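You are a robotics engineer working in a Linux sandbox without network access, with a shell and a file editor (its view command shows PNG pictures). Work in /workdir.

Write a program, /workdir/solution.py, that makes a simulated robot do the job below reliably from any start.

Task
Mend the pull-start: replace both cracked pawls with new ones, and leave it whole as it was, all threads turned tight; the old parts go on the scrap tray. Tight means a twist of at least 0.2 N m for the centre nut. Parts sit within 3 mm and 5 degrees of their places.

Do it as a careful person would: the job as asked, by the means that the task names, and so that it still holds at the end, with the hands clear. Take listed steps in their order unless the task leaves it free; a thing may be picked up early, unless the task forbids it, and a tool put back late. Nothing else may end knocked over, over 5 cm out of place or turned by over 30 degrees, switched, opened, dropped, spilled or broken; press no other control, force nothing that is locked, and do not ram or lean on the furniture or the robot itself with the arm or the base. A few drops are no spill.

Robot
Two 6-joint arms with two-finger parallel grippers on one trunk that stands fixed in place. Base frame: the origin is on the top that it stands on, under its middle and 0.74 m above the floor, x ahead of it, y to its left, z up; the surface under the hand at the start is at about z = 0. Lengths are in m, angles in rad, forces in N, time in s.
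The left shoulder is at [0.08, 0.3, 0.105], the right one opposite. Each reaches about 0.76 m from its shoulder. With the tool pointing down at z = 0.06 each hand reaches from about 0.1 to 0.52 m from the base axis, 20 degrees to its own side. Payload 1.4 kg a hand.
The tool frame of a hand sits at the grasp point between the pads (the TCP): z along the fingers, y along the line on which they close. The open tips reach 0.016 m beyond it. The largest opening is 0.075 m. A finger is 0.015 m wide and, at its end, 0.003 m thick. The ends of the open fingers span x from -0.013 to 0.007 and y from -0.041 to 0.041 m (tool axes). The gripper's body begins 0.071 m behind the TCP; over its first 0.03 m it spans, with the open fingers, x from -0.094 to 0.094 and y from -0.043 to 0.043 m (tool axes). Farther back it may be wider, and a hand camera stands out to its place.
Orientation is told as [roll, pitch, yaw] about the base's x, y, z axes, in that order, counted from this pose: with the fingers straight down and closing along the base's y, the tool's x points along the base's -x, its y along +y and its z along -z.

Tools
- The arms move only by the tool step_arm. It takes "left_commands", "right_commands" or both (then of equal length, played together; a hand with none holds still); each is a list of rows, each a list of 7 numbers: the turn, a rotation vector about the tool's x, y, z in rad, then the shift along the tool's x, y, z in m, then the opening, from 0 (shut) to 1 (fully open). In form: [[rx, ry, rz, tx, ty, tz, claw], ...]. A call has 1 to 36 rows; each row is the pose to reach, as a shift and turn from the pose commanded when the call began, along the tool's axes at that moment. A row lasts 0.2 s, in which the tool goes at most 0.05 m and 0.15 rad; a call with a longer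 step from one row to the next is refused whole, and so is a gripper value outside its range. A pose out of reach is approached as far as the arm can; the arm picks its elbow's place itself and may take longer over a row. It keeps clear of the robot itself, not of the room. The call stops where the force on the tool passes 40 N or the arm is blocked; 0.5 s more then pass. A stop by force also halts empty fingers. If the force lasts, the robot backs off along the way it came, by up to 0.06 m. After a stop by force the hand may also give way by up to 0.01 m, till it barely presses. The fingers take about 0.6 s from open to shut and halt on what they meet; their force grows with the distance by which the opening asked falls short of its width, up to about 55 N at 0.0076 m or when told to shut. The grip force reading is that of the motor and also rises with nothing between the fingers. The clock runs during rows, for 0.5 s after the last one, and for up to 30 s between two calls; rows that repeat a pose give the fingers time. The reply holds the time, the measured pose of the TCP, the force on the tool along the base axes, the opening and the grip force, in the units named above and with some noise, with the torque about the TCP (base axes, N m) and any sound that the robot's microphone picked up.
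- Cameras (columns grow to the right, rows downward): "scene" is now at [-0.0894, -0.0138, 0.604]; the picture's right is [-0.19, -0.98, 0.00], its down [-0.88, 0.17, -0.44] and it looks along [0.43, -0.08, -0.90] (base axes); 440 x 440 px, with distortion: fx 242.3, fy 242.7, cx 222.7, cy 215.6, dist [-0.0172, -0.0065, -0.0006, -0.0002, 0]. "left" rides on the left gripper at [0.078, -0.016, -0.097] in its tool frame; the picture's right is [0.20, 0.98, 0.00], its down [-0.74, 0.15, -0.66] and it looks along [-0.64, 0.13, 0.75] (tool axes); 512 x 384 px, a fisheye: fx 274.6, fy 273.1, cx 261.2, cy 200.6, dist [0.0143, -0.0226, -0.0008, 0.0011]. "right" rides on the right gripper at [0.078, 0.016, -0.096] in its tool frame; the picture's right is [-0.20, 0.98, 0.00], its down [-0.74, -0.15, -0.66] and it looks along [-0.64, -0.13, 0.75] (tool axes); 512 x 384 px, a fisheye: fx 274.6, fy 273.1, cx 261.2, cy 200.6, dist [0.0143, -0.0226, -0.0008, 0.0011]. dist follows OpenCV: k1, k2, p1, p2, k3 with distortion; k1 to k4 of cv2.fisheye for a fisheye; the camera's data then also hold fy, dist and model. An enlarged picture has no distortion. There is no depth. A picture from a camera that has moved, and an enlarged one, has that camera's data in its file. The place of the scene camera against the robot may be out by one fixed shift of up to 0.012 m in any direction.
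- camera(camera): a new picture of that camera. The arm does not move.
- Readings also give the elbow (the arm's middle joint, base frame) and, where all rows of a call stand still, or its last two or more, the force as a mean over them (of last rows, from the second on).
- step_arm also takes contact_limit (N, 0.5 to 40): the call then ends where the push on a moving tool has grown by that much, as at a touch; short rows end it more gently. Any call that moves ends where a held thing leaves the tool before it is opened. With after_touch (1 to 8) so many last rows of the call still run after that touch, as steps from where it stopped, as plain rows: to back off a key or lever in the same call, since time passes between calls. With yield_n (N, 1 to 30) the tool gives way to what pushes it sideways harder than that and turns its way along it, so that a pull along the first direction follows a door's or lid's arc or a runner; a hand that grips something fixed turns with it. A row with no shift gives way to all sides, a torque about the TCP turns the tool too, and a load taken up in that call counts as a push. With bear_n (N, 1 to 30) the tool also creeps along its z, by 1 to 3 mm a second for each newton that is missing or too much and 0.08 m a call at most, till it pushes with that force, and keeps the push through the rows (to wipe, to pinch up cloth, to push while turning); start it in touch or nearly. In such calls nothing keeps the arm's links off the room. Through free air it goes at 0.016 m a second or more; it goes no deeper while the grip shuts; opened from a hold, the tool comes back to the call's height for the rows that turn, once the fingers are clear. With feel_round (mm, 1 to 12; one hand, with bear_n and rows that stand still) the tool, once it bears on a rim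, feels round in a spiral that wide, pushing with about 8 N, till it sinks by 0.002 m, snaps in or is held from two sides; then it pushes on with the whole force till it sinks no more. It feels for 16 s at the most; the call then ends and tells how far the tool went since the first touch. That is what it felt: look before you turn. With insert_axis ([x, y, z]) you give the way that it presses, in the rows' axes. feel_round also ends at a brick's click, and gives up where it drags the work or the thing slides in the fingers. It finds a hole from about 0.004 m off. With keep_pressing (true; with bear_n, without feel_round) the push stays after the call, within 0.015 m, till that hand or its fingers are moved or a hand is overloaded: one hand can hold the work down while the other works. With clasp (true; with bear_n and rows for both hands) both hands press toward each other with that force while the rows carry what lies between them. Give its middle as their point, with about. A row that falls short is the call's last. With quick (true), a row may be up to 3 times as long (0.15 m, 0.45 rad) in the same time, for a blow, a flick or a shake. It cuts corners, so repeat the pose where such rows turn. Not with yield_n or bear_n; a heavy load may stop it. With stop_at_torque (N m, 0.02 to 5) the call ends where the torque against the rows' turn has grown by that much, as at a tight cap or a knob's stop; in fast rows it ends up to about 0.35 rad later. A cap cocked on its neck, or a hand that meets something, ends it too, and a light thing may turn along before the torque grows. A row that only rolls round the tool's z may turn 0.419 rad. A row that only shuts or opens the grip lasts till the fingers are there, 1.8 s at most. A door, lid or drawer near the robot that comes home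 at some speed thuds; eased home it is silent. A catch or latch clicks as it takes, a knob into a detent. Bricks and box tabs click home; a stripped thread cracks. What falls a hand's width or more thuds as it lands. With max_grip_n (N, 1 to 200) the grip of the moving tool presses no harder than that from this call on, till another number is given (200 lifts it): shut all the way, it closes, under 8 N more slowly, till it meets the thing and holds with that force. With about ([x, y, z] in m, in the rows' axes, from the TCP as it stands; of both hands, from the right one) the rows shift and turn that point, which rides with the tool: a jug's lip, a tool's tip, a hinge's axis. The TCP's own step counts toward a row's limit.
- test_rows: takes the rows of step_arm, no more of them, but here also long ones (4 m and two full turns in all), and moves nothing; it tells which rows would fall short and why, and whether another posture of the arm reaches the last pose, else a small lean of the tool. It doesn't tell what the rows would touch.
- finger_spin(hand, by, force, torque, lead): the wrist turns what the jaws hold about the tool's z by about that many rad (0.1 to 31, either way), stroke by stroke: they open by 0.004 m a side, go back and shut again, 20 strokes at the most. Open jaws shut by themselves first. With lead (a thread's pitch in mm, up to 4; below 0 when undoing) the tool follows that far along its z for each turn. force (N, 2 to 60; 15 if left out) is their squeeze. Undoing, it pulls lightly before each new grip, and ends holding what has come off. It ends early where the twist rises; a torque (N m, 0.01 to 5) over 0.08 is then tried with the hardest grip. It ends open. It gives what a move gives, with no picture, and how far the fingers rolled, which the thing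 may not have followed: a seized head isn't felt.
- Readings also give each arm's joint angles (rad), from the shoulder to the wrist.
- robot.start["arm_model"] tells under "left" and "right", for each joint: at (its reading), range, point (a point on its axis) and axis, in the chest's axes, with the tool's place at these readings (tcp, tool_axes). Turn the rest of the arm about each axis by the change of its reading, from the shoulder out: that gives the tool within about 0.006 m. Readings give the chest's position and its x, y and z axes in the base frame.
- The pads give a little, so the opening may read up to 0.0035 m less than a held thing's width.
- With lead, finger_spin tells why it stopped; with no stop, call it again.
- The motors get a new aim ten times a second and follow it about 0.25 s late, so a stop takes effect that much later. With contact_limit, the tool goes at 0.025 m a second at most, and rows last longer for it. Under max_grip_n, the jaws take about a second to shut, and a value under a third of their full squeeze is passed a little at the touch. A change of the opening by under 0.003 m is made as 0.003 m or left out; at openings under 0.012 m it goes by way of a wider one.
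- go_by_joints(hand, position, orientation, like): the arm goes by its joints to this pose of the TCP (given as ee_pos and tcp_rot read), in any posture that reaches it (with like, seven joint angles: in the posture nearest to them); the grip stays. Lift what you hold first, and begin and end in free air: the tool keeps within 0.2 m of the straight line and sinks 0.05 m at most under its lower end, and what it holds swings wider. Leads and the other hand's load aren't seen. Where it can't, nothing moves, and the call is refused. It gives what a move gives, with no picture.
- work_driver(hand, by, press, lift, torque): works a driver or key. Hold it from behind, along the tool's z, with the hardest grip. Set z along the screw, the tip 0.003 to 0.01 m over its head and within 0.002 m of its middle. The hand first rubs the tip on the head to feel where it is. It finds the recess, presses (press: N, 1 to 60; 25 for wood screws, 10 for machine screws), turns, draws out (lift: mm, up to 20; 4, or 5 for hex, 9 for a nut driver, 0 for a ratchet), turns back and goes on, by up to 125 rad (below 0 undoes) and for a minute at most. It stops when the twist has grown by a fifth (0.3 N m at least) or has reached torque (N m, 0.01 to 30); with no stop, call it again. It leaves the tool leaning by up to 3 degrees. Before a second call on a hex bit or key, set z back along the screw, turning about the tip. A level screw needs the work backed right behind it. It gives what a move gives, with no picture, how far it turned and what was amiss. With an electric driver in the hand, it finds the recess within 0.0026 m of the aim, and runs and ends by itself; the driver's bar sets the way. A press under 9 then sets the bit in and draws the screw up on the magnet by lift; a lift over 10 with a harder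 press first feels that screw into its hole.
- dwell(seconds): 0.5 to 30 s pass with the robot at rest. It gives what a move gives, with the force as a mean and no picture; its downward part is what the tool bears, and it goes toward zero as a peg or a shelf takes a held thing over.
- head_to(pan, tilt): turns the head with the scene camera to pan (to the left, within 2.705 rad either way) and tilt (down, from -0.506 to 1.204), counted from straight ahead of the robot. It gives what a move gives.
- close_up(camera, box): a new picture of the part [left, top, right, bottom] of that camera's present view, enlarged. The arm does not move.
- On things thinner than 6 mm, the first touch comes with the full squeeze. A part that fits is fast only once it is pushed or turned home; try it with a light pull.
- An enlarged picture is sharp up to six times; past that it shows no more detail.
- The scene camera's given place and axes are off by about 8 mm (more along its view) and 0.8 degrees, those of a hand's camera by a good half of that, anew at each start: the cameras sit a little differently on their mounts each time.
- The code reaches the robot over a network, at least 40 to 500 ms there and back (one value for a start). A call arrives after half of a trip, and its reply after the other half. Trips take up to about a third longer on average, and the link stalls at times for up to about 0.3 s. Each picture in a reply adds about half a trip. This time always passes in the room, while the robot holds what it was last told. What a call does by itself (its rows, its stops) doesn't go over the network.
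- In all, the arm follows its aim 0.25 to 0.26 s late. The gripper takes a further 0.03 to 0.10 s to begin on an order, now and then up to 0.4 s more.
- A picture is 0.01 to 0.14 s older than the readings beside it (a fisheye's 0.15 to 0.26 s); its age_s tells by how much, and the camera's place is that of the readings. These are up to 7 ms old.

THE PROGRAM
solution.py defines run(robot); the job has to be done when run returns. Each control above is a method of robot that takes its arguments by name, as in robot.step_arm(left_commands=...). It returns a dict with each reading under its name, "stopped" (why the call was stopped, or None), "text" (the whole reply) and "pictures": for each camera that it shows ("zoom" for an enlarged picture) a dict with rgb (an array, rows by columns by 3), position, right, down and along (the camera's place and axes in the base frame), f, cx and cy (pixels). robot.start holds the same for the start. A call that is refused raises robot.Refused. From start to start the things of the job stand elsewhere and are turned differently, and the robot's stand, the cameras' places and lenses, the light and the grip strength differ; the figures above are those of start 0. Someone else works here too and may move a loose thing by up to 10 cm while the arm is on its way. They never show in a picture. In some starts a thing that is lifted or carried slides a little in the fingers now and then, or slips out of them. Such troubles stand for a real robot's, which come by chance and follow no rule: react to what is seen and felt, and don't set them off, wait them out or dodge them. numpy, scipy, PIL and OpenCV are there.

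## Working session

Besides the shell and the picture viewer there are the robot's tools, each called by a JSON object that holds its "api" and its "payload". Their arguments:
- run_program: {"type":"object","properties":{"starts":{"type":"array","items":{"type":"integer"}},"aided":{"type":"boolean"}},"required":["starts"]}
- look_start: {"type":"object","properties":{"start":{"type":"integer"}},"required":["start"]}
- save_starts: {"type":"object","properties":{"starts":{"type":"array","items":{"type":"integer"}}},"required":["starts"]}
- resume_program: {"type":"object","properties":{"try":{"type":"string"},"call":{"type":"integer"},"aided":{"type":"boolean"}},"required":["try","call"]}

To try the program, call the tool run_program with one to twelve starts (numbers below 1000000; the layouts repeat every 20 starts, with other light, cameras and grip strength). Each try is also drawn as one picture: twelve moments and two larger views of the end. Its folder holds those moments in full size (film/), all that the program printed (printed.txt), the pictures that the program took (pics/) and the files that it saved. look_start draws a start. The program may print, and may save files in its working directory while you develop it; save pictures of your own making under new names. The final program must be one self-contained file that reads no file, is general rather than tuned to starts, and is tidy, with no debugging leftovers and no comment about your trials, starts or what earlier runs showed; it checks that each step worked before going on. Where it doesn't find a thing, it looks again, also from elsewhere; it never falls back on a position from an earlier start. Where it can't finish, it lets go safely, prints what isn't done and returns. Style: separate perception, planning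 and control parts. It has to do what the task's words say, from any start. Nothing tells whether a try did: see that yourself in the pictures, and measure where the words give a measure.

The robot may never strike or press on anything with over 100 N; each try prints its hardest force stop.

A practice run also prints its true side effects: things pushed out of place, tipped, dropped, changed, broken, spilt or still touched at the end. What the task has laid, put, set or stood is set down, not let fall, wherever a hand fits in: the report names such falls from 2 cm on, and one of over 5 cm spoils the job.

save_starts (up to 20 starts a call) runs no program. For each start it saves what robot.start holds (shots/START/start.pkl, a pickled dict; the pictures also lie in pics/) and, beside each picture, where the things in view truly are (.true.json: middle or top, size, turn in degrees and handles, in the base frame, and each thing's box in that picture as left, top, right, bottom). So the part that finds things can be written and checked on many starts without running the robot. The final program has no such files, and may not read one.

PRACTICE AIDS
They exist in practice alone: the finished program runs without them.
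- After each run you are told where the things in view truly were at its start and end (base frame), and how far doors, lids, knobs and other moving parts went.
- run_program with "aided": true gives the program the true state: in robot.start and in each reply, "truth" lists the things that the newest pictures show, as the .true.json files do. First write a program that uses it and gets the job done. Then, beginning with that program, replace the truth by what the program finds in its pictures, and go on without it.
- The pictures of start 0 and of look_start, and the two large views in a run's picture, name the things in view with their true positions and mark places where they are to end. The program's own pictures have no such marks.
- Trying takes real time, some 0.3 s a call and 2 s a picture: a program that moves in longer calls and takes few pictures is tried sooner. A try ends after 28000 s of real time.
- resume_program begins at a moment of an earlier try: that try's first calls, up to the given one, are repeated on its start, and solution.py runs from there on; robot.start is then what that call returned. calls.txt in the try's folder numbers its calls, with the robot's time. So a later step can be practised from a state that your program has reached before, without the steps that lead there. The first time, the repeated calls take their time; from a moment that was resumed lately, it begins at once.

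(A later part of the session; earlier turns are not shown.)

View /tmp/ends_039.png

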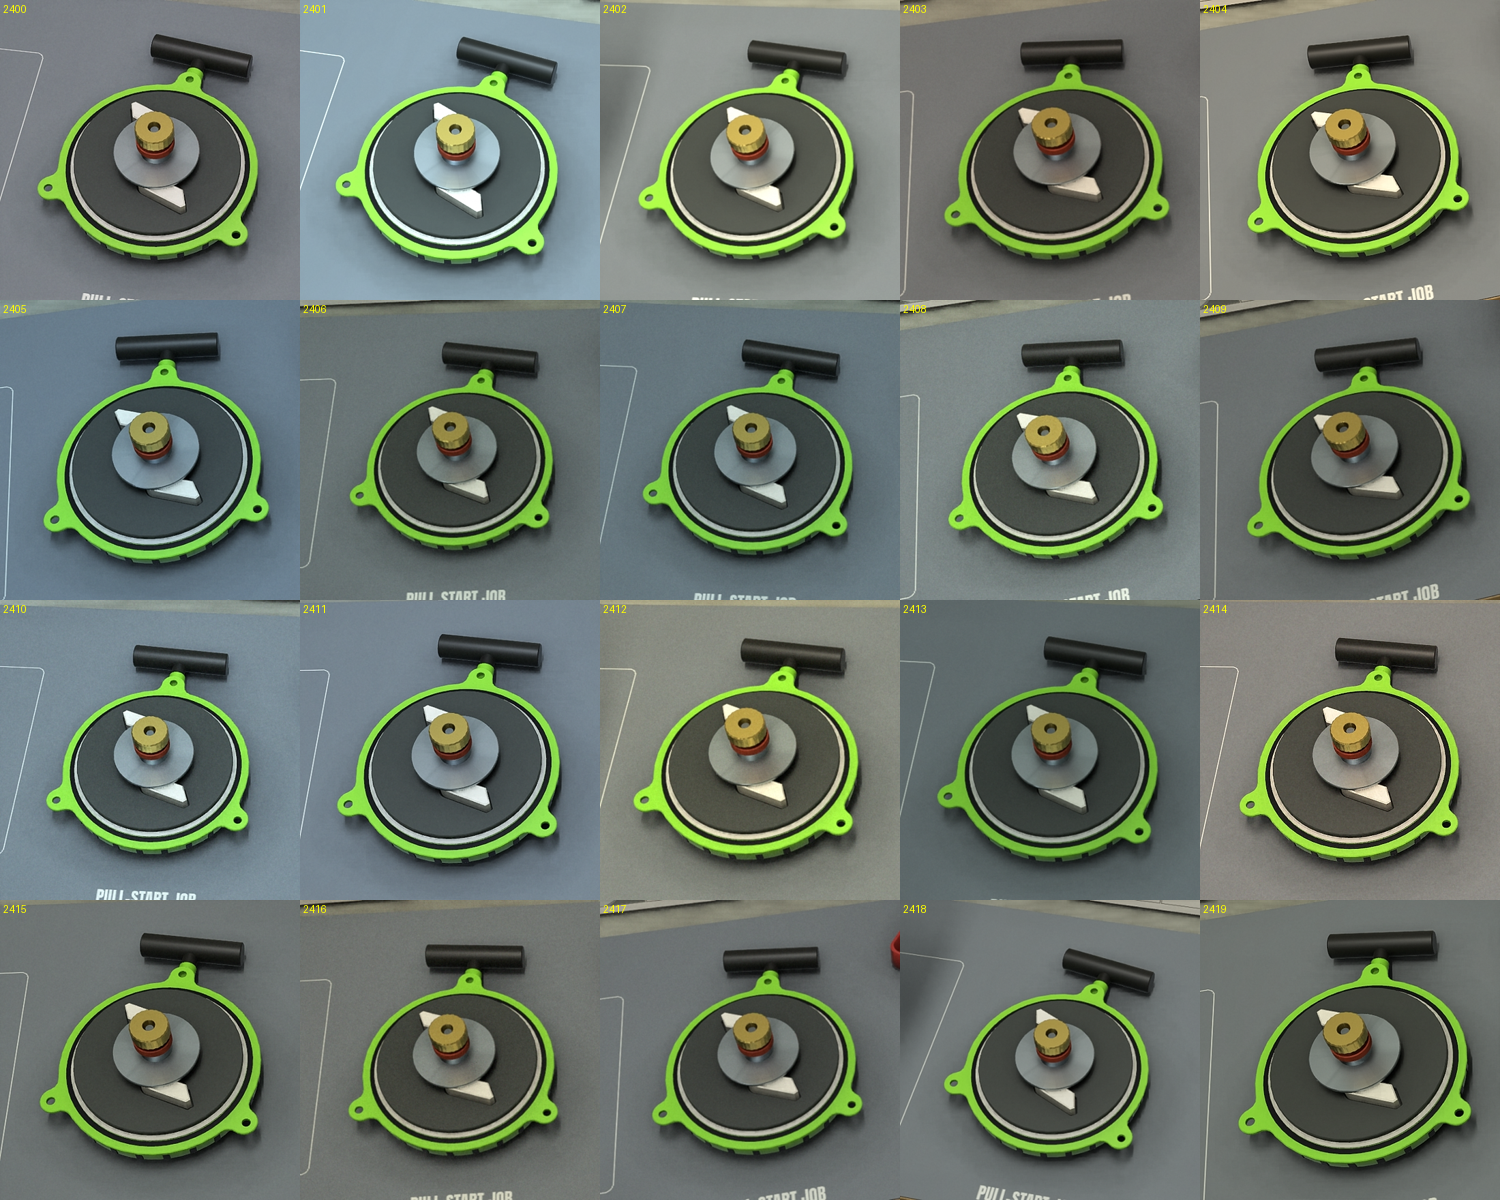

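{"api": "run_program", "payload": {"starts": [604203,604204,604209,604212,604215,604216,604217,604218,918341,918347,918353,918359]}}

```text
start 604203: the program ran to its end; ended at 801 s after 422 calls; force stops 0; side effects: none; picture: runs/040_start604203/film.png
truly, at the start (base frame, m): white pawl middle [0.308, -0.179, 0.017], turned -21.0 degrees; white pawl middle [0.211, -0.153, 0.017], turned 78.0 degrees; pawl retainer middle [0.315, 0.05, 0.059], turned -90.0 degrees; centre nut middle [0.315, 0.05, 0.079], turned -90.0 degrees; cracked pawl middle [0.286, 0.036, 0.047], turned -105.0 degrees; cracked pawl middle [0.344, 0.064, 0.047], turned 75.0 degrees; scrap tray middle [0.411, -0.147, 0.024], turned 95.0 degrees; blue t-shirt middle [0.376, -0.467, 0.05], its own corners (two of the hem, then the upper outer ends) [[0.419, -0.368, 0.006], [0.4, -0.4, 0.005], [0.336, -0.37, 0.034], [0.351, -0.37, 0.008]], the middle of its top edge [0.355, -0.525, 0.082], 12% lying open; washing basket middle [0.37, -0.47, 0.045], turned 0.0 degrees; pull-start middle [0.341, 0.05, 0.046], turned -90.0 degrees; pull-start job board middle [0.35, 0.05, 0.005], turned -90.0 degrees; pull-start leaflet middle [0.638, 0.019, 0.133], turned -90.0 degrees
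truly, at the end (base frame, m): white pawl middle [0.29, 0.041, 0.047], turned -115.0 degrees; white pawl middle [0.352, 0.058, 0.047], turned 65.0 degrees; pawl retainer middle [0.321, 0.049, 0.059], turned -99.0 degrees; friction washer middle [0.321, 0.049, 0.068], turned -99.0 degrees; centre nut middle [0.321, 0.05, 0.079], turned -59.0 degrees; cracked pawl middle [0.415, -0.171, 0.021], turned -175.0 degrees; cracked pawl middle [0.409, -0.121, 0.021], turned -40.0 degrees; scrap tray middle [0.411, -0.147, 0.024], turned 95.0 degrees; blue t-shirt middle [0.376, -0.467, 0.05], its own corners (two of the hem, then the upper outer ends) [[0.419, -0.368, 0.006], [0.4, -0.4, 0.005], [0.336, -0.37, 0.034], [0.351, -0.37, 0.008]], the middle of its top edge [0.355, -0.525, 0.082], 12% lying open; washing basket middle [0.37, -0.47, 0.045], turned 0.0 degrees; pull-start middle [0.347, 0.045, 0.046], turned -100.0 degrees; pull-start job board middle [0.35, 0.05, 0.005], turned -90.0 degrees; pull-start leaflet middle [0.638, 0.019, 0.133], turned -90.0 degrees
Both pawls are replaced and the nut is tight.

start 604204: the program ran to its end; ended at 1205 s after 695 calls; force stops 0; side effects: none; picture: runs/040_start604204/film.png
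truly, at the start (base frame, m): white pawl middle [0.184, -0.156, 0.012], turned -42.0 degrees; white pawl middle [0.25, -0.149, 0.017], turned 24.0 degrees; pawl retainer middle [0.315, 0.05, 0.059], turned -90.0 degrees; centre nut middle [0.315, 0.05, 0.079], turned -90.0 degrees; cracked pawl middle [0.286, 0.036, 0.047], turned -105.0 degrees; cracked pawl middle [0.344, 0.064, 0.047], turned 75.0 degrees; scrap tray middle [0.425, -0.155, 0.024], turned -90.0 degrees; blue t-shirt middle [0.376, -0.467, 0.05], its own corners (two of the hem, then the upper outer ends) [[0.419, -0.368, 0.006], [0.4, -0.4, 0.005], [0.336, -0.37, 0.034], [0.351, -0.37, 0.008]], the middle of its top edge [0.355, -0.525, 0.082], 12% lying open; washing basket middle [0.37, -0.47, 0.045], turned 0.0 degrees; pull-start middle [0.341, 0.05, 0.046], turned -90.0 degrees; pull-start job board middle [0.35, 0.05, 0.005], turned -90.0 degrees; pull-start leaflet middle [0.628, 0.088, 0.133], turned -92.0 degrees
truly, at the end (base frame, m): white pawl middle [0.346, 0.059, 0.047], turned 65.0 degrees; white pawl middle [0.284, 0.043, 0.047], turned -116.0 degrees; pawl retainer middle [0.315, 0.051, 0.059], turned -101.0 degrees; friction washer middle [0.315, 0.051, 0.068], turned -101.0 degrees; centre nut middle [0.315, 0.051, 0.079], turned 86.0 degrees; cracked pawl middle [0.427, -0.179, 0.021], turned 180.0 degrees; cracked pawl middle [0.428, -0.129, 0.021], turned 45.0 degrees; scrap tray middle [0.425, -0.155, 0.024], turned -90.0 degrees; blue t-shirt middle [0.376, -0.467, 0.05], its own corners (two of the hem, then the upper outer ends) [[0.419, -0.368, 0.006], [0.4, -0.4, 0.005], [0.336, -0.37, 0.034], [0.351, -0.37, 0.008]], the middle of its top edge [0.355, -0.525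, 0.082], 12% lying open; washing basket middle [0.37, -0.47, 0.045], turned 0.0 degrees; pull-start middle [0.341, 0.046, 0.046], turned -101.0 degrees; pull-start job board middle [0.35, 0.05, 0.005], turned -90.0 degrees; pull-start leaflet middle [0.628, 0.088, 0.133], turned -92.0 degrees
Both pawls are replaced and the nut is tight.

start 604209: the program ran to its end; ended at 678 s after 428 calls; force stops 0; side effects: none; picture: runs/040_start604209/film.png
truly, at the start (base frame, m): white pawl middle [0.299, -0.076, 0.017], turned -77.0 degrees; white pawl middle [0.184, -0.105, 0.013], turned -2.0 degrees; pawl retainer middle [0.315, 0.1, 0.059], turned -90.0 degrees; friction washer middle [0.315, 0.1, 0.068], turned -90.0 degrees; centre nut middle [0.315, 0.1, 0.079], turned -90.0 degrees; cracked pawl middle [0.286, 0.086, 0.047], turned -105.0 degrees; cracked pawl middle [0.344, 0.114, 0.047], turned 75.0 degrees; scrap tray middle [0.461, -0.087, 0.024], turned -95.0 degrees; blue t-shirt middle [0.376, -0.417, 0.05], its own corners (two of the hem, then the upper outer ends) [[0.419, -0.318, 0.006], [0.4, -0.35, 0.005], [0.336, -0.32, 0.034], [0.351, -0.32, 0.008]], the middle of its top edge [0.355, -0.475, 0.082], 12% lying open; washing basket middle [0.37, -0.42, 0.045], turned 0.0 degrees; pull-start middle [0.341, 0.1, 0.046], turned -90.0 degrees; pull-start job board middle [0.35, 0.1, 0.005], turned -90.0 degrees; pull-start leaflet middle [0.63, 0.1, 0.133], turned -90.0 degrees
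truly, at the end (base frame, m): white pawl middle [0.351, 0.109, 0.047], turned 65.0 degrees; white pawl middle [0.289, 0.092, 0.047], turned -115.0 degrees; pawl retainer middle [0.32, 0.1, 0.059], turned -100.0 degrees; friction washer middle [0.32, 0.1, 0.068], turned -100.0 degrees; centre nut middle [0.32, 0.101, 0.079], turned -19.0 degrees; cracked pawl middle [0.463, -0.061, 0.021], turned -140.0 degrees; cracked pawl middle [0.458, -0.111, 0.021], turned 130.0 degrees; scrap tray middle [0.461, -0.087, 0.024], turned -95.0 degrees; blue t-shirt middle [0.376, -0.417, 0.05], its own corners (two of the hem, then the upper outer ends) [[0.419, -0.318, 0.006], [0.4, -0.35, 0.005], [0.336, -0.32, 0.034], [0.351, -0.32, 0.008]], the middle of its top edge [0.355, -0.475, 0.082], 12% lying open; washing basket middle [0.37, -0.42, 0.045], turned 0.0 degrees; pull-start middle [0.345, 0.096, 0.046], turned -100.0 degrees; pull-start job board middle [0.35, 0.1, 0.005], turned -90.0 degrees; pull-start leaflet middle [0.63, 0.1, 0.133], turned -90.0 degrees
The nut slipped out of the left hand.
Both pawls are replaced and the nut is tight.

start 604212: the program ran to its end; ended at 776 s after 435 calls; force stops 0; side effects: none; picture: runs/040_start604212/film.png
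truly, at the start (base frame, m): white pawl middle [0.221, -0.083, 0.017], turned 48.0 degrees; white pawl middle [0.325, -0.046, 0.017], turned 97.0 degrees; pawl retainer middle [0.315, 0.15, 0.059], turned -90.0 degrees; friction washer middle [0.315, 0.15, 0.068], turned -90.0 degrees; centre nut middle [0.315, 0.15, 0.079], turned -90.0 degrees; cracked pawl middle [0.286, 0.136, 0.047], turned -105.0 degrees; cracked pawl middle [0.344, 0.164, 0.047], turned 75.0 degrees; scrap tray middle [0.425, -0.055, 0.024], turned -90.0 degrees; blue t-shirt middle [0.376, -0.367, 0.049], its own corners (two of the hem, then the upper outer ends) [[0.419, -0.268, 0.006], [0.4, -0.3, 0.005], [0.336, -0.27, 0.035], [0.351, -0.27, 0.008]], the middle of its top edge [0.354, -0.426, 0.082], 12% lying open; washing basket middle [0.37, -0.37, 0.045], turned 0.0 degrees; pull-start middle [0.341, 0.15, 0.046], turned -90.0 degrees; pull-start job board middle [0.35, 0.15, 0.005], turned -90.0 degrees; pull-start leaflet middle [0.633, 0.134, 0.133], turned -92.0 degrees
truly, at the end (base frame, m): white pawl middle [0.352, 0.158, 0.047], turned 65.0 degrees; white pawl middle [0.291, 0.141, 0.047], turned -115.0 degrees; pawl retainer middle [0.321, 0.149, 0.059], turned -97.0 degrees; friction washer middle [0.322, 0.149, 0.068], turned -100.0 degrees; centre nut middle [0.321, 0.149, 0.079], turned -74.0 degrees; cracked pawl middle [0.424, -0.029, 0.021], turned -135.0 degrees; cracked pawl middle [0.424, -0.08, 0.021], turned -45.0 degrees; scrap tray middle [0.425, -0.055, 0.024], turned -90.0 degrees; blue t-shirt middle [0.376, -0.367, 0.05], its own corners (two of the hem, then the upper outer ends) [[0.419, -0.268, 0.006], [0.4, -0.3, 0.005], [0.336, -0.27, 0.034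], [0.351, -0.27, 0.008]], the middle of its top edge [0.354, -0.426, 0.082], 12% lying open; washing basket middle [0.37, -0.37, 0.045], turned 0.0 degrees; pull-start middle [0.347, 0.145, 0.046], turned -100.0 degrees; pull-start job board middle [0.35, 0.15, 0.005], turned -90.0 degrees; pull-start leaflet middle [0.633, 0.134, 0.133], turned -92.0 degrees
The new pawl slipped out of the right hand.
Both pawls are replaced and the nut is tight.

start 604215: the program ran to its end; ended at 674 s after 419 calls; force stops 0; side effects: none; picture: runs/040_start604215/film.png
truly, at the start (base frame, m): white pawl middle [0.207, -0.126, 0.017], turned -168.0 degrees; white pawl middle [0.121, -0.033, 0.006], turned -63.0 degrees; pawl retainer middle [0.265, 0.1, 0.059], turned -90.0 degrees; friction washer middle [0.265, 0.1, 0.068], turned -90.0 degrees; centre nut middle [0.265, 0.1, 0.079], turned -90.0 degrees; cracked pawl middle [0.236, 0.086, 0.047], turned -105.0 degrees; cracked pawl middle [0.294, 0.114, 0.047], turned 75.0 degrees; scrap tray middle [0.325, -0.104, 0.024], turned 152.0 degrees; blue t-shirt middle [0.326, -0.417, 0.05], its own corners (two of the hem, then the upper outer ends) [[0.369, -0.318, 0.006], [0.35, -0.35, 0.005], [0.286, -0.32, 0.034], [0.301, -0.32, 0.008]], the middle of its top edge [0.305, -0.475, 0.082], 12% lying open; washing basket middle [0.32, -0.42, 0.045], turned 0.0 degrees; pull-start job board middle [0.3, 0.1, 0.005], turned -90.0 degrees; pull-start middle [0.291, 0.1, 0.046], turned -90.0 degrees; pull-start leaflet middle [0.576, 0.114, 0.133], turned -89.0 degrees
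truly, at the end (base frame, m): white pawl middle [0.302, 0.111, 0.047], turned 69.0 degrees; white pawl middle [0.242, 0.09, 0.047], turned -111.0 degrees; pawl retainer middle [0.272, 0.1, 0.059], turned -96.0 degrees; friction washer middle [0.272, 0.1, 0.068], turned -96.0 degrees; centre nut middle [0.272, 0.1, 0.079], turned 177.0 degrees; cracked pawl middle [0.303, -0.092, 0.021], turned -73.0 degrees; cracked pawl middle [0.347, -0.112, 0.021], turned 107.0 degrees; scrap tray middle [0.325, -0.104, 0.024], turned 153.0 degrees; blue t-shirt middle [0.326, -0.417, 0.05], its own corners (two of the hem, then the upper outer ends) [[0.369, -0.318, 0.006], [0.35, -0.35, 0.005], [0.286, -0.32, 0.034], [0.301, -0.32, 0.008]], the middle of its top edge [0.305, -0.475, 0.082], 12% lying open; washing basket middle [0.32, -0.42, 0.045], turned 0.0 degrees; pull-start middle [0.298, 0.098, 0.046], turned -97.0 degrees; pull-start job board middle [0.3, 0.1, 0.005], turned -90.0 degrees; pull-start leaflet middle [0.576, 0.114, 0.133], turned -89.0 degrees
Both pawls are replaced and the nut is tight.

start 604216: the program ran to its end; ended at 617 s after 406 calls; force stops 0; side effects: none; picture: runs/040_start604216/film.png
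truly, at the start (base frame, m): white pawl middle [0.204, -0.075, 0.017], turned 26.0 degrees; white pawl middle [0.062, -0.088, 0.006], turned -65.0 degrees; pawl retainer middle [0.265, 0.1, 0.059], turned -90.0 degrees; centre nut middle [0.265, 0.1, 0.079], turned -90.0 degrees; cracked pawl middle [0.236, 0.086, 0.047], turned -105.0 degrees; cracked pawl middle [0.294, 0.114, 0.047], turned 75.0 degrees; scrap tray middle [0.375, -0.105, 0.024], turned -90.0 degrees; blue t-shirt middle [0.326, -0.417, 0.05], its own corners (two of the hem, then the upper outer ends) [[0.369, -0.318, 0.006], [0.35, -0.35, 0.005], [0.286, -0.32, 0.034], [0.301, -0.32, 0.008]], the middle of its top edge [0.305, -0.475, 0.082], 12% lying open; washing basket middle [0.32, -0.42, 0.045], turned 0.0 degrees; pull-start job board middle [0.3, 0.1, 0.005], turned -90.0 degrees; pull-start middle [0.291, 0.1, 0.046], turned -90.0 degrees; pull-start leaflet middle [0.575, 0.069, 0.133], turned -88.0 degrees
truly, at the end (base frame, m): white pawl middle [0.294, 0.114, 0.047], turned 71.0 degrees; white pawl middle [0.234, 0.09, 0.047], turned -109.0 degrees; pawl retainer middle [0.264, 0.102, 0.059], turned -94.0 degrees; friction washer middle [0.264, 0.102, 0.068], turned -91.0 degrees; centre nut middle [0.264, 0.102, 0.079], turned -42.0 degrees; cracked pawl middle [0.375, -0.078, 0.021], turned -135.0 degrees; cracked pawl middle [0.374, -0.13, 0.021], turned 135.0 degrees; scrap tray middle [0.375, -0.105, 0.024], turned -90.0 degrees; blue t-shirt middle [0.326, -0.417, 0.05], its own corners (two of the hem, then the upper outer ends) [[0.369, -0.318, 0.006], [0.35, -0.35, 0.005], [0.286, -0.32, 0.034], [0.301, -0.32, 0.008]], the middle of its top edge [0.305, -0.475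, 0.082], 12% lying open; washing basket middle [0.32, -0.42, 0.045], turned 0.0 degrees; pull-start middle [0.29, 0.1, 0.046], turned -94.0 degrees; pull-start job board middle [0.3, 0.1, 0.005], turned -90.0 degrees; pull-start leaflet middle [0.575, 0.069, 0.133], turned -88.0 degrees
Both pawls are replaced and the nut is tight.

start 604217: the program ran to its end; ended at 665 s after 433 calls; force stops 0; side effects: none; picture: runs/040_start604217/film.png
truly, at the start (base frame, m): white pawl middle [0.117, -0.009, 0.006], turned 71.0 degrees; white pawl middle [0.212, -0.189, 0.017], turned 65.0 degrees; pawl retainer middle [0.315, 0.05, 0.059], turned -90.0 degrees; centre nut middle [0.315, 0.05, 0.079], turned -90.0 degrees; cracked pawl middle [0.286, 0.036, 0.047], turned -105.0 degrees; cracked pawl middle [0.344, 0.064, 0.047], turned 75.0 degrees; scrap tray middle [0.439, -0.14, 0.024], turned -37.0 degrees; blue t-shirt middle [0.376, -0.467, 0.05], its own corners (two of the hem, then the upper outer ends) [[0.419, -0.368, 0.006], [0.4, -0.4, 0.005], [0.336, -0.37, 0.034], [0.351, -0.37, 0.008]], the middle of its top edge [0.355, -0.525, 0.082], 12% lying open; washing basket middle [0.37, -0.47, 0.045], turned 0.0 degrees; pull-start middle [0.341, 0.05, 0.046], turned -90.0 degrees; pull-start job board middle [0.35, 0.05, 0.005], turned -90.0 degrees; pull-start leaflet middle [0.634, 0.05, 0.133], turned -91.0 degrees
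truly, at the end (base frame, m): white pawl middle [0.289, 0.039, 0.047], turned -114.0 degrees; white pawl middle [0.349, 0.058, 0.047], turned 67.0 degrees; pawl retainer middle [0.32, 0.048, 0.059], turned -98.0 degrees; friction washer middle [0.32, 0.048, 0.068], turned -98.0 degrees; centre nut middle [0.319, 0.048, 0.079], turned -52.0 degrees; cracked pawl middle [0.457, -0.155, 0.021], turned -172.0 degrees; cracked pawl middle [0.419, -0.125, 0.021], turned -83.0 degrees; scrap tray middle [0.439, -0.14, 0.024], turned -37.0 degrees; blue t-shirt middle [0.376, -0.467, 0.05], its own corners (two of the hem, then the upper outer ends) [[0.419, -0.368, 0.006], [0.4, -0.4, 0.005], [0.336, -0.37, 0.034], [0.351, -0.37, 0.008]], the middle of its top edge [0.355, -0.525, 0.082], 12% lying open; washing basket middle [0.37, -0.47, 0.045], turned 0.0 degrees; pull-start middle [0.345, 0.044, 0.046], turned -99.0 degrees; pull-start job board middle [0.35, 0.05, 0.005], turned -90.0 degrees; pull-start leaflet middle [0.634, 0.05, 0.133], turned -91.0 degrees
Both pawls are replaced and the nut is tight.

start 604218: the program ran to its end; ended at 624 s after 387 calls; force stops 0; side effects: none; picture: runs/040_start604218/film.png
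truly, at the start (base frame, m): white pawl middle [0.178, -0.033, 0.017], turned 178.0 degrees; white pawl middle [0.169, 0.004, 0.017], turned -160.0 degrees; pawl retainer middle [0.265, 0.15, 0.059], turned -90.0 degrees; centre nut middle [0.265, 0.15, 0.079], turned -90.0 degrees; cracked pawl middle [0.236, 0.136, 0.047], turned -105.0 degrees; cracked pawl middle [0.294, 0.164, 0.047], turned 75.0 degrees; scrap tray middle [0.335, -0.066, 0.024], turned -111.0 degrees; blue t-shirt middle [0.326, -0.367, 0.05], its own corners (two of the hem, then the upper outer ends) [[0.369, -0.268, 0.006], [0.35, -0.3, 0.005], [0.286, -0.27, 0.035], [0.301, -0.27, 0.008]], the middle of its top edge [0.304, -0.426, 0.082], 12% lying open; washing basket middle [0.32, -0.37, 0.045], turned 0.0 degrees; pull-start job board middle [0.3, 0.15, 0.005], turned -90.0 degrees; pull-start middle [0.291, 0.15, 0.046], turned -90.0 degrees; pull-start leaflet middle [0.58, 0.15, 0.133], turned -90.0 degrees
truly, at the end (base frame, m): white pawl middle [0.237, 0.142, 0.047], turned -114.0 degrees; white pawl middle [0.299, 0.16, 0.047], turned 64.0 degrees; pawl retainer middle [0.268, 0.151, 0.059], turned -99.0 degrees; friction washer middle [0.268, 0.151, 0.068], turned -99.0 degrees; centre nut middle [0.268, 0.151, 0.079], turned -66.0 degrees; cracked pawl middle [0.345, -0.045, 0.021], turned -67.0 degrees; cracked pawl middle [0.328, -0.091, 0.021], turned -67.0 degrees; scrap tray middle [0.335, -0.066, 0.024], turned -112.0 degrees; blue t-shirt middle [0.326, -0.367, 0.05], its own corners (two of the hem, then the upper outer ends) [[0.369, -0.268, 0.006], [0.35, -0.3, 0.005], [0.286, -0.27, 0.034], [0.301, -0.27, 0.008]], the middle of its top edge [0.304, -0.426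, 0.082], 12% lying open; washing basket middle [0.32, -0.37, 0.045], turned 0.0 degrees; pull-start middle [0.294, 0.147, 0.046], turned -100.0 degrees; pull-start job board middle [0.3, 0.15, 0.005], turned -90.0 degrees; pull-start leaflet middle [0.58, 0.15, 0.133], turned -90.0 degrees
Both pawls are replaced and the nut is tight.

start 918341: the program ran to its end; ended at 648 s after 421 calls; force stops 0; side effects: none; picture: runs/040_start918341/film.png
truly, at the start (base frame, m): white pawl middle [0.191, -0.127, 0.017], turned 5.0 degrees; white pawl middle [0.272, -0.137, 0.017], turned -106.0 degrees; pawl retainer middle [0.265, 0.1, 0.059], turned -90.0 degrees; centre nut middle [0.265, 0.1, 0.079], turned -90.0 degrees; cracked pawl middle [0.236, 0.086, 0.047], turned -105.0 degrees; cracked pawl middle [0.294, 0.114, 0.047], turned 75.0 degrees; scrap tray middle [0.383, -0.112, 0.024], turned 178.0 degrees; blue t-shirt middle [0.326, -0.417, 0.05], its own corners (two of the hem, then the upper outer ends) [[0.369, -0.318, 0.006], [0.35, -0.35, 0.005], [0.286, -0.32, 0.034], [0.301, -0.32, 0.008]], the middle of its top edge [0.305, -0.475, 0.082], 12% lying open; washing basket middle [0.32, -0.42, 0.045], turned 0.0 degrees; pull-start job board middle [0.3, 0.1, 0.005], turned -90.0 degrees; pull-start middle [0.291, 0.1, 0.046], turned -90.0 degrees; pull-start leaflet middle [0.586, 0.114, 0.133], turned -91.0 degrees
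truly, at the end (base frame, m): white pawl middle [0.238, 0.1, 0.047], turned -121.0 degrees; white pawl middle [0.301, 0.111, 0.047], turned 60.0 degrees; pawl retainer middle [0.27, 0.105, 0.059], turned -106.0 degrees; friction washer middle [0.269, 0.105, 0.068], turned -105.0 degrees; centre nut middle [0.269, 0.105, 0.079], turned 166.0 degrees; cracked pawl middle [0.357, -0.115, 0.021], turned -137.0 degrees; cracked pawl middle [0.407, -0.114, 0.021], turned 133.0 degrees; scrap tray middle [0.383, -0.112, 0.024], turned 178.0 degrees; blue t-shirt middle [0.326, -0.417, 0.05], its own corners (two of the hem, then the upper outer ends) [[0.369, -0.318, 0.006], [0.35, -0.35, 0.005], [0.286, -0.32, 0.034], [0.301, -0.32, 0.008]], the middle of its top edge [0.305, -0.475, 0.082], 12% lying open; washing basket middle [0.32, -0.42, 0.045], turned 0.0 degrees; pull-start middle [0.295, 0.098, 0.046], turned -106.0 degrees; pull-start job board middle [0.3, 0.1, 0.005], turned -90.0 degrees; pull-start leaflet middle [0.586, 0.114, 0.133], turned -91.0 degrees
Both pawls are replaced and the nut is tight.

start 918347: the program ran to its end; ended at 1088 s after 622 calls; force stops 0; side effects: none; picture: runs/040_start918347/film.png
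truly, at the start (base frame, m): white pawl middle [0.132, -0.112, 0.012], turned 172.0 degrees; white pawl middle [0.179, -0.073, 0.017], turned 10.0 degrees; pawl retainer middle [0.265, 0.1, 0.059], turned -90.0 degrees; friction washer middle [0.265, 0.1, 0.068], turned -90.0 degrees; centre nut middle [0.265, 0.1, 0.079], turned -90.0 degrees; cracked pawl middle [0.236, 0.086, 0.047], turned -105.0 degrees; cracked pawl middle [0.294, 0.114, 0.047], turned 75.0 degrees; scrap tray middle [0.356, -0.103, 0.024], turned -66.0 degrees; blue t-shirt middle [0.326, -0.417, 0.05], its own corners (two of the hem, then the upper outer ends) [[0.369, -0.318, 0.006], [0.35, -0.35, 0.005], [0.286, -0.32, 0.034], [0.301, -0.32, 0.008]], the middle of its top edge [0.305, -0.475, 0.082], 12% lying open; washing basket middle [0.32, -0.42, 0.045], turned 0.0 degrees; pull-start job board middle [0.3, 0.1, 0.005], turned -90.0 degrees; pull-start middle [0.291, 0.1, 0.046], turned -90.0 degrees; pull-start leaflet middle [0.578, 0.094, 0.133], turned -93.0 degrees
truly, at the end (base frame, m): white pawl middle [0.234, 0.092, 0.047], turned -110.0 degrees; white pawl middle [0.294, 0.115, 0.047], turned 69.0 degrees; pawl retainer middle [0.264, 0.103, 0.059], turned -94.0 degrees; friction washer middle [0.264, 0.104, 0.068], turned -95.0 degrees; centre nut middle [0.264, 0.103, 0.079], turned 138.0 degrees; cracked pawl middle [0.346, -0.08, 0.021], turned -66.0 degrees; cracked pawl middle [0.366, -0.126, 0.021], turned 114.0 degrees; scrap tray middle [0.356, -0.103, 0.024], turned -66.0 degrees; blue t-shirt middle [0.326, -0.417, 0.05], its own corners (two of the hem, then the upper outer ends) [[0.369, -0.318, 0.006], [0.35, -0.35, 0.005], [0.286, -0.32, 0.034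], [0.301, -0.32, 0.008]], the middle of its top edge [0.305, -0.475, 0.082], 12% lying open; washing basket middle [0.32, -0.42, 0.045], turned 0.0 degrees; pull-start middle [0.29, 0.101, 0.046], turned -96.0 degrees; pull-start job board middle [0.3, 0.1, 0.005], turned -90.0 degrees; pull-start leaflet middle [0.578, 0.094, 0.133], turned -93.0 degrees
Both pawls are replaced and the nut is tight.

start 918353: the program ran to its end; ended at 204 s after 131 calls; force stops 0; side effects: none; picture: runs/040_start918353/film.png
truly, at the start (base frame, m): white pawl middle [0.171, -0.062, 0.017], turned -46.0 degrees; white pawl middle [0.25, -0.099, 0.017], turned -43.0 degrees; pawl retainer middle [0.265, 0.1, 0.059], turned -90.0 degrees; centre nut middle [0.265, 0.1, 0.079], turned -90.0 degrees; cracked pawl middle [0.236, 0.086, 0.047], turned -105.0 degrees; cracked pawl middle [0.294, 0.114, 0.047], turned 75.0 degrees; scrap tray middle [0.375, -0.105, 0.024], turned -90.0 degrees; blue t-shirt middle [0.326, -0.417, 0.05], its own corners (two of the hem, then the upper outer ends) [[0.369, -0.318, 0.006], [0.35, -0.35, 0.005], [0.286, -0.32, 0.034], [0.301, -0.32, 0.008]], the middle of its top edge [0.305, -0.475, 0.082], 12% lying open; washing basket middle [0.32, -0.42, 0.045], turned 0.0 degrees; pull-start job board middle [0.3, 0.1, 0.005], turned -90.0 degrees; pull-start middle [0.291, 0.1, 0.046], turned -90.0 degrees; pull-start leaflet middle [0.582, 0.059, 0.133], turned -92.0 degrees
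truly, at the end (base frame, m): white pawl middle [0.171, -0.062, 0.017], turned -46.0 degrees; white pawl middle [0.249, -0.099, 0.017], turned -43.0 degrees; pawl retainer middle [0.36, 0.235, 0.017], turned -28.0 degrees; friction washer middle [0.33, 0.293, 0.014], turned -29.0 degrees; centre nut middle [0.272, 0.292, 0.018], turned -26.0 degrees; cracked pawl middle [0.236, 0.085, 0.047], turned -105.0 degrees; cracked pawl middle [0.294, 0.113, 0.047], turned 75.0 degrees; scrap tray middle [0.375, -0.105, 0.024], turned -90.0 degrees; blue t-shirt middle [0.326, -0.417, 0.05], its own corners (two of the hem, then the upper outer ends) [[0.369, -0.318, 0.006], [0.35, -0.35, 0.005], [0.286, -0.32, 0.034], [0.301, -0.32, 0.008]], the middle of its top edge [0.305, -0.475, 0.082], 12% lying open; washing basket middle [0.32, -0.42, 0.045], turned 0.0 degrees; pull-start middle [0.291, 0.099, 0.046], turned -90.0 degrees; pull-start job board middle [0.3, 0.1, 0.005], turned -90.0 degrees; pull-start leaflet middle [0.582, 0.059, 0.133], turned -92.0 degrees
Could not scrap the first cracked pawl: the right hand does not make out its fingers and the housing.
Not done: scrap the first cracked pawl; scrap the second cracked pawl; fit the first new pawl; fit the second new pawl; fit the retainer; fit the washer; start the nut; run the nut down; tighten the nut.

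start 918359: the program ran to its end; ended at 696 s after 443 calls; force stops 0; side effects: none; picture: runs/040_start918359/film.png
truly, at the start (base frame, m): white pawl middle [0.165, -0.058, 0.017], turned -32.0 degrees; white pawl middle [0.218, -0.029, 0.017], turned -43.0 degrees; pawl retainer middle [0.265, 0.1, 0.059], turned -90.0 degrees; centre nut middle [0.265, 0.1, 0.079], turned -90.0 degrees; cracked pawl middle [0.236, 0.086, 0.047], turned -105.0 degrees; cracked pawl middle [0.294, 0.114, 0.047], turned 75.0 degrees; scrap tray middle [0.375, -0.105, 0.024], turned -90.0 degrees; blue t-shirt middle [0.326, -0.417, 0.05], its own corners (two of the hem, then the upper outer ends) [[0.369, -0.318, 0.006], [0.35, -0.35, 0.005], [0.286, -0.32, 0.034], [0.301, -0.32, 0.008]], the middle of its top edge [0.305, -0.475, 0.082], 12% lying open; washing basket middle [0.32, -0.42, 0.045], turned 0.0 degrees; pull-start job board middle [0.3, 0.1, 0.005], turned -90.0 degrees; pull-start leaflet middle [0.578, 0.125, 0.133], turned -91.0 degrees; pull-start middle [0.291, 0.1, 0.046], turned -90.0 degrees
truly, at the end (base frame, m): white pawl middle [0.3, 0.108, 0.047], turned 65.0 degrees; white pawl middle [0.238, 0.09, 0.047], turned -115.0 degrees; pawl retainer middle [0.269, 0.099, 0.059], turned -99.0 degrees; friction washer middle [0.268, 0.099, 0.068], turned -99.0 degrees; centre nut middle [0.269, 0.099, 0.079], turned -53.0 degrees; cracked pawl middle [0.377, -0.08, 0.021], turned -46.0 degrees; cracked pawl middle [0.373, -0.13, 0.021], turned 135.0 degrees; scrap tray middle [0.375, -0.105, 0.024], turned -90.0 degrees; blue t-shirt middle [0.326, -0.417, 0.05], its own corners (two of the hem, then the upper outer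 ends) [[0.369, -0.318, 0.006], [0.35, -0.35, 0.005], [0.286, -0.32, 0.034], [0.301, -0.32, 0.008]], the middle of its top edge [0.305, -0.475, 0.082], 12% lying open; washing basket middle [0.32, -0.42, 0.045], turned 0.0 degrees; pull-start middle [0.295, 0.095, 0.046], turned -99.0 degrees; pull-start job board middle [0.3, 0.1, 0.005], turned -90.0 degrees; pull-start leaflet middle [0.578, 0.125, 0.133], turned -91.0 degrees
Both pawls are replaced and the nut is tight.
```

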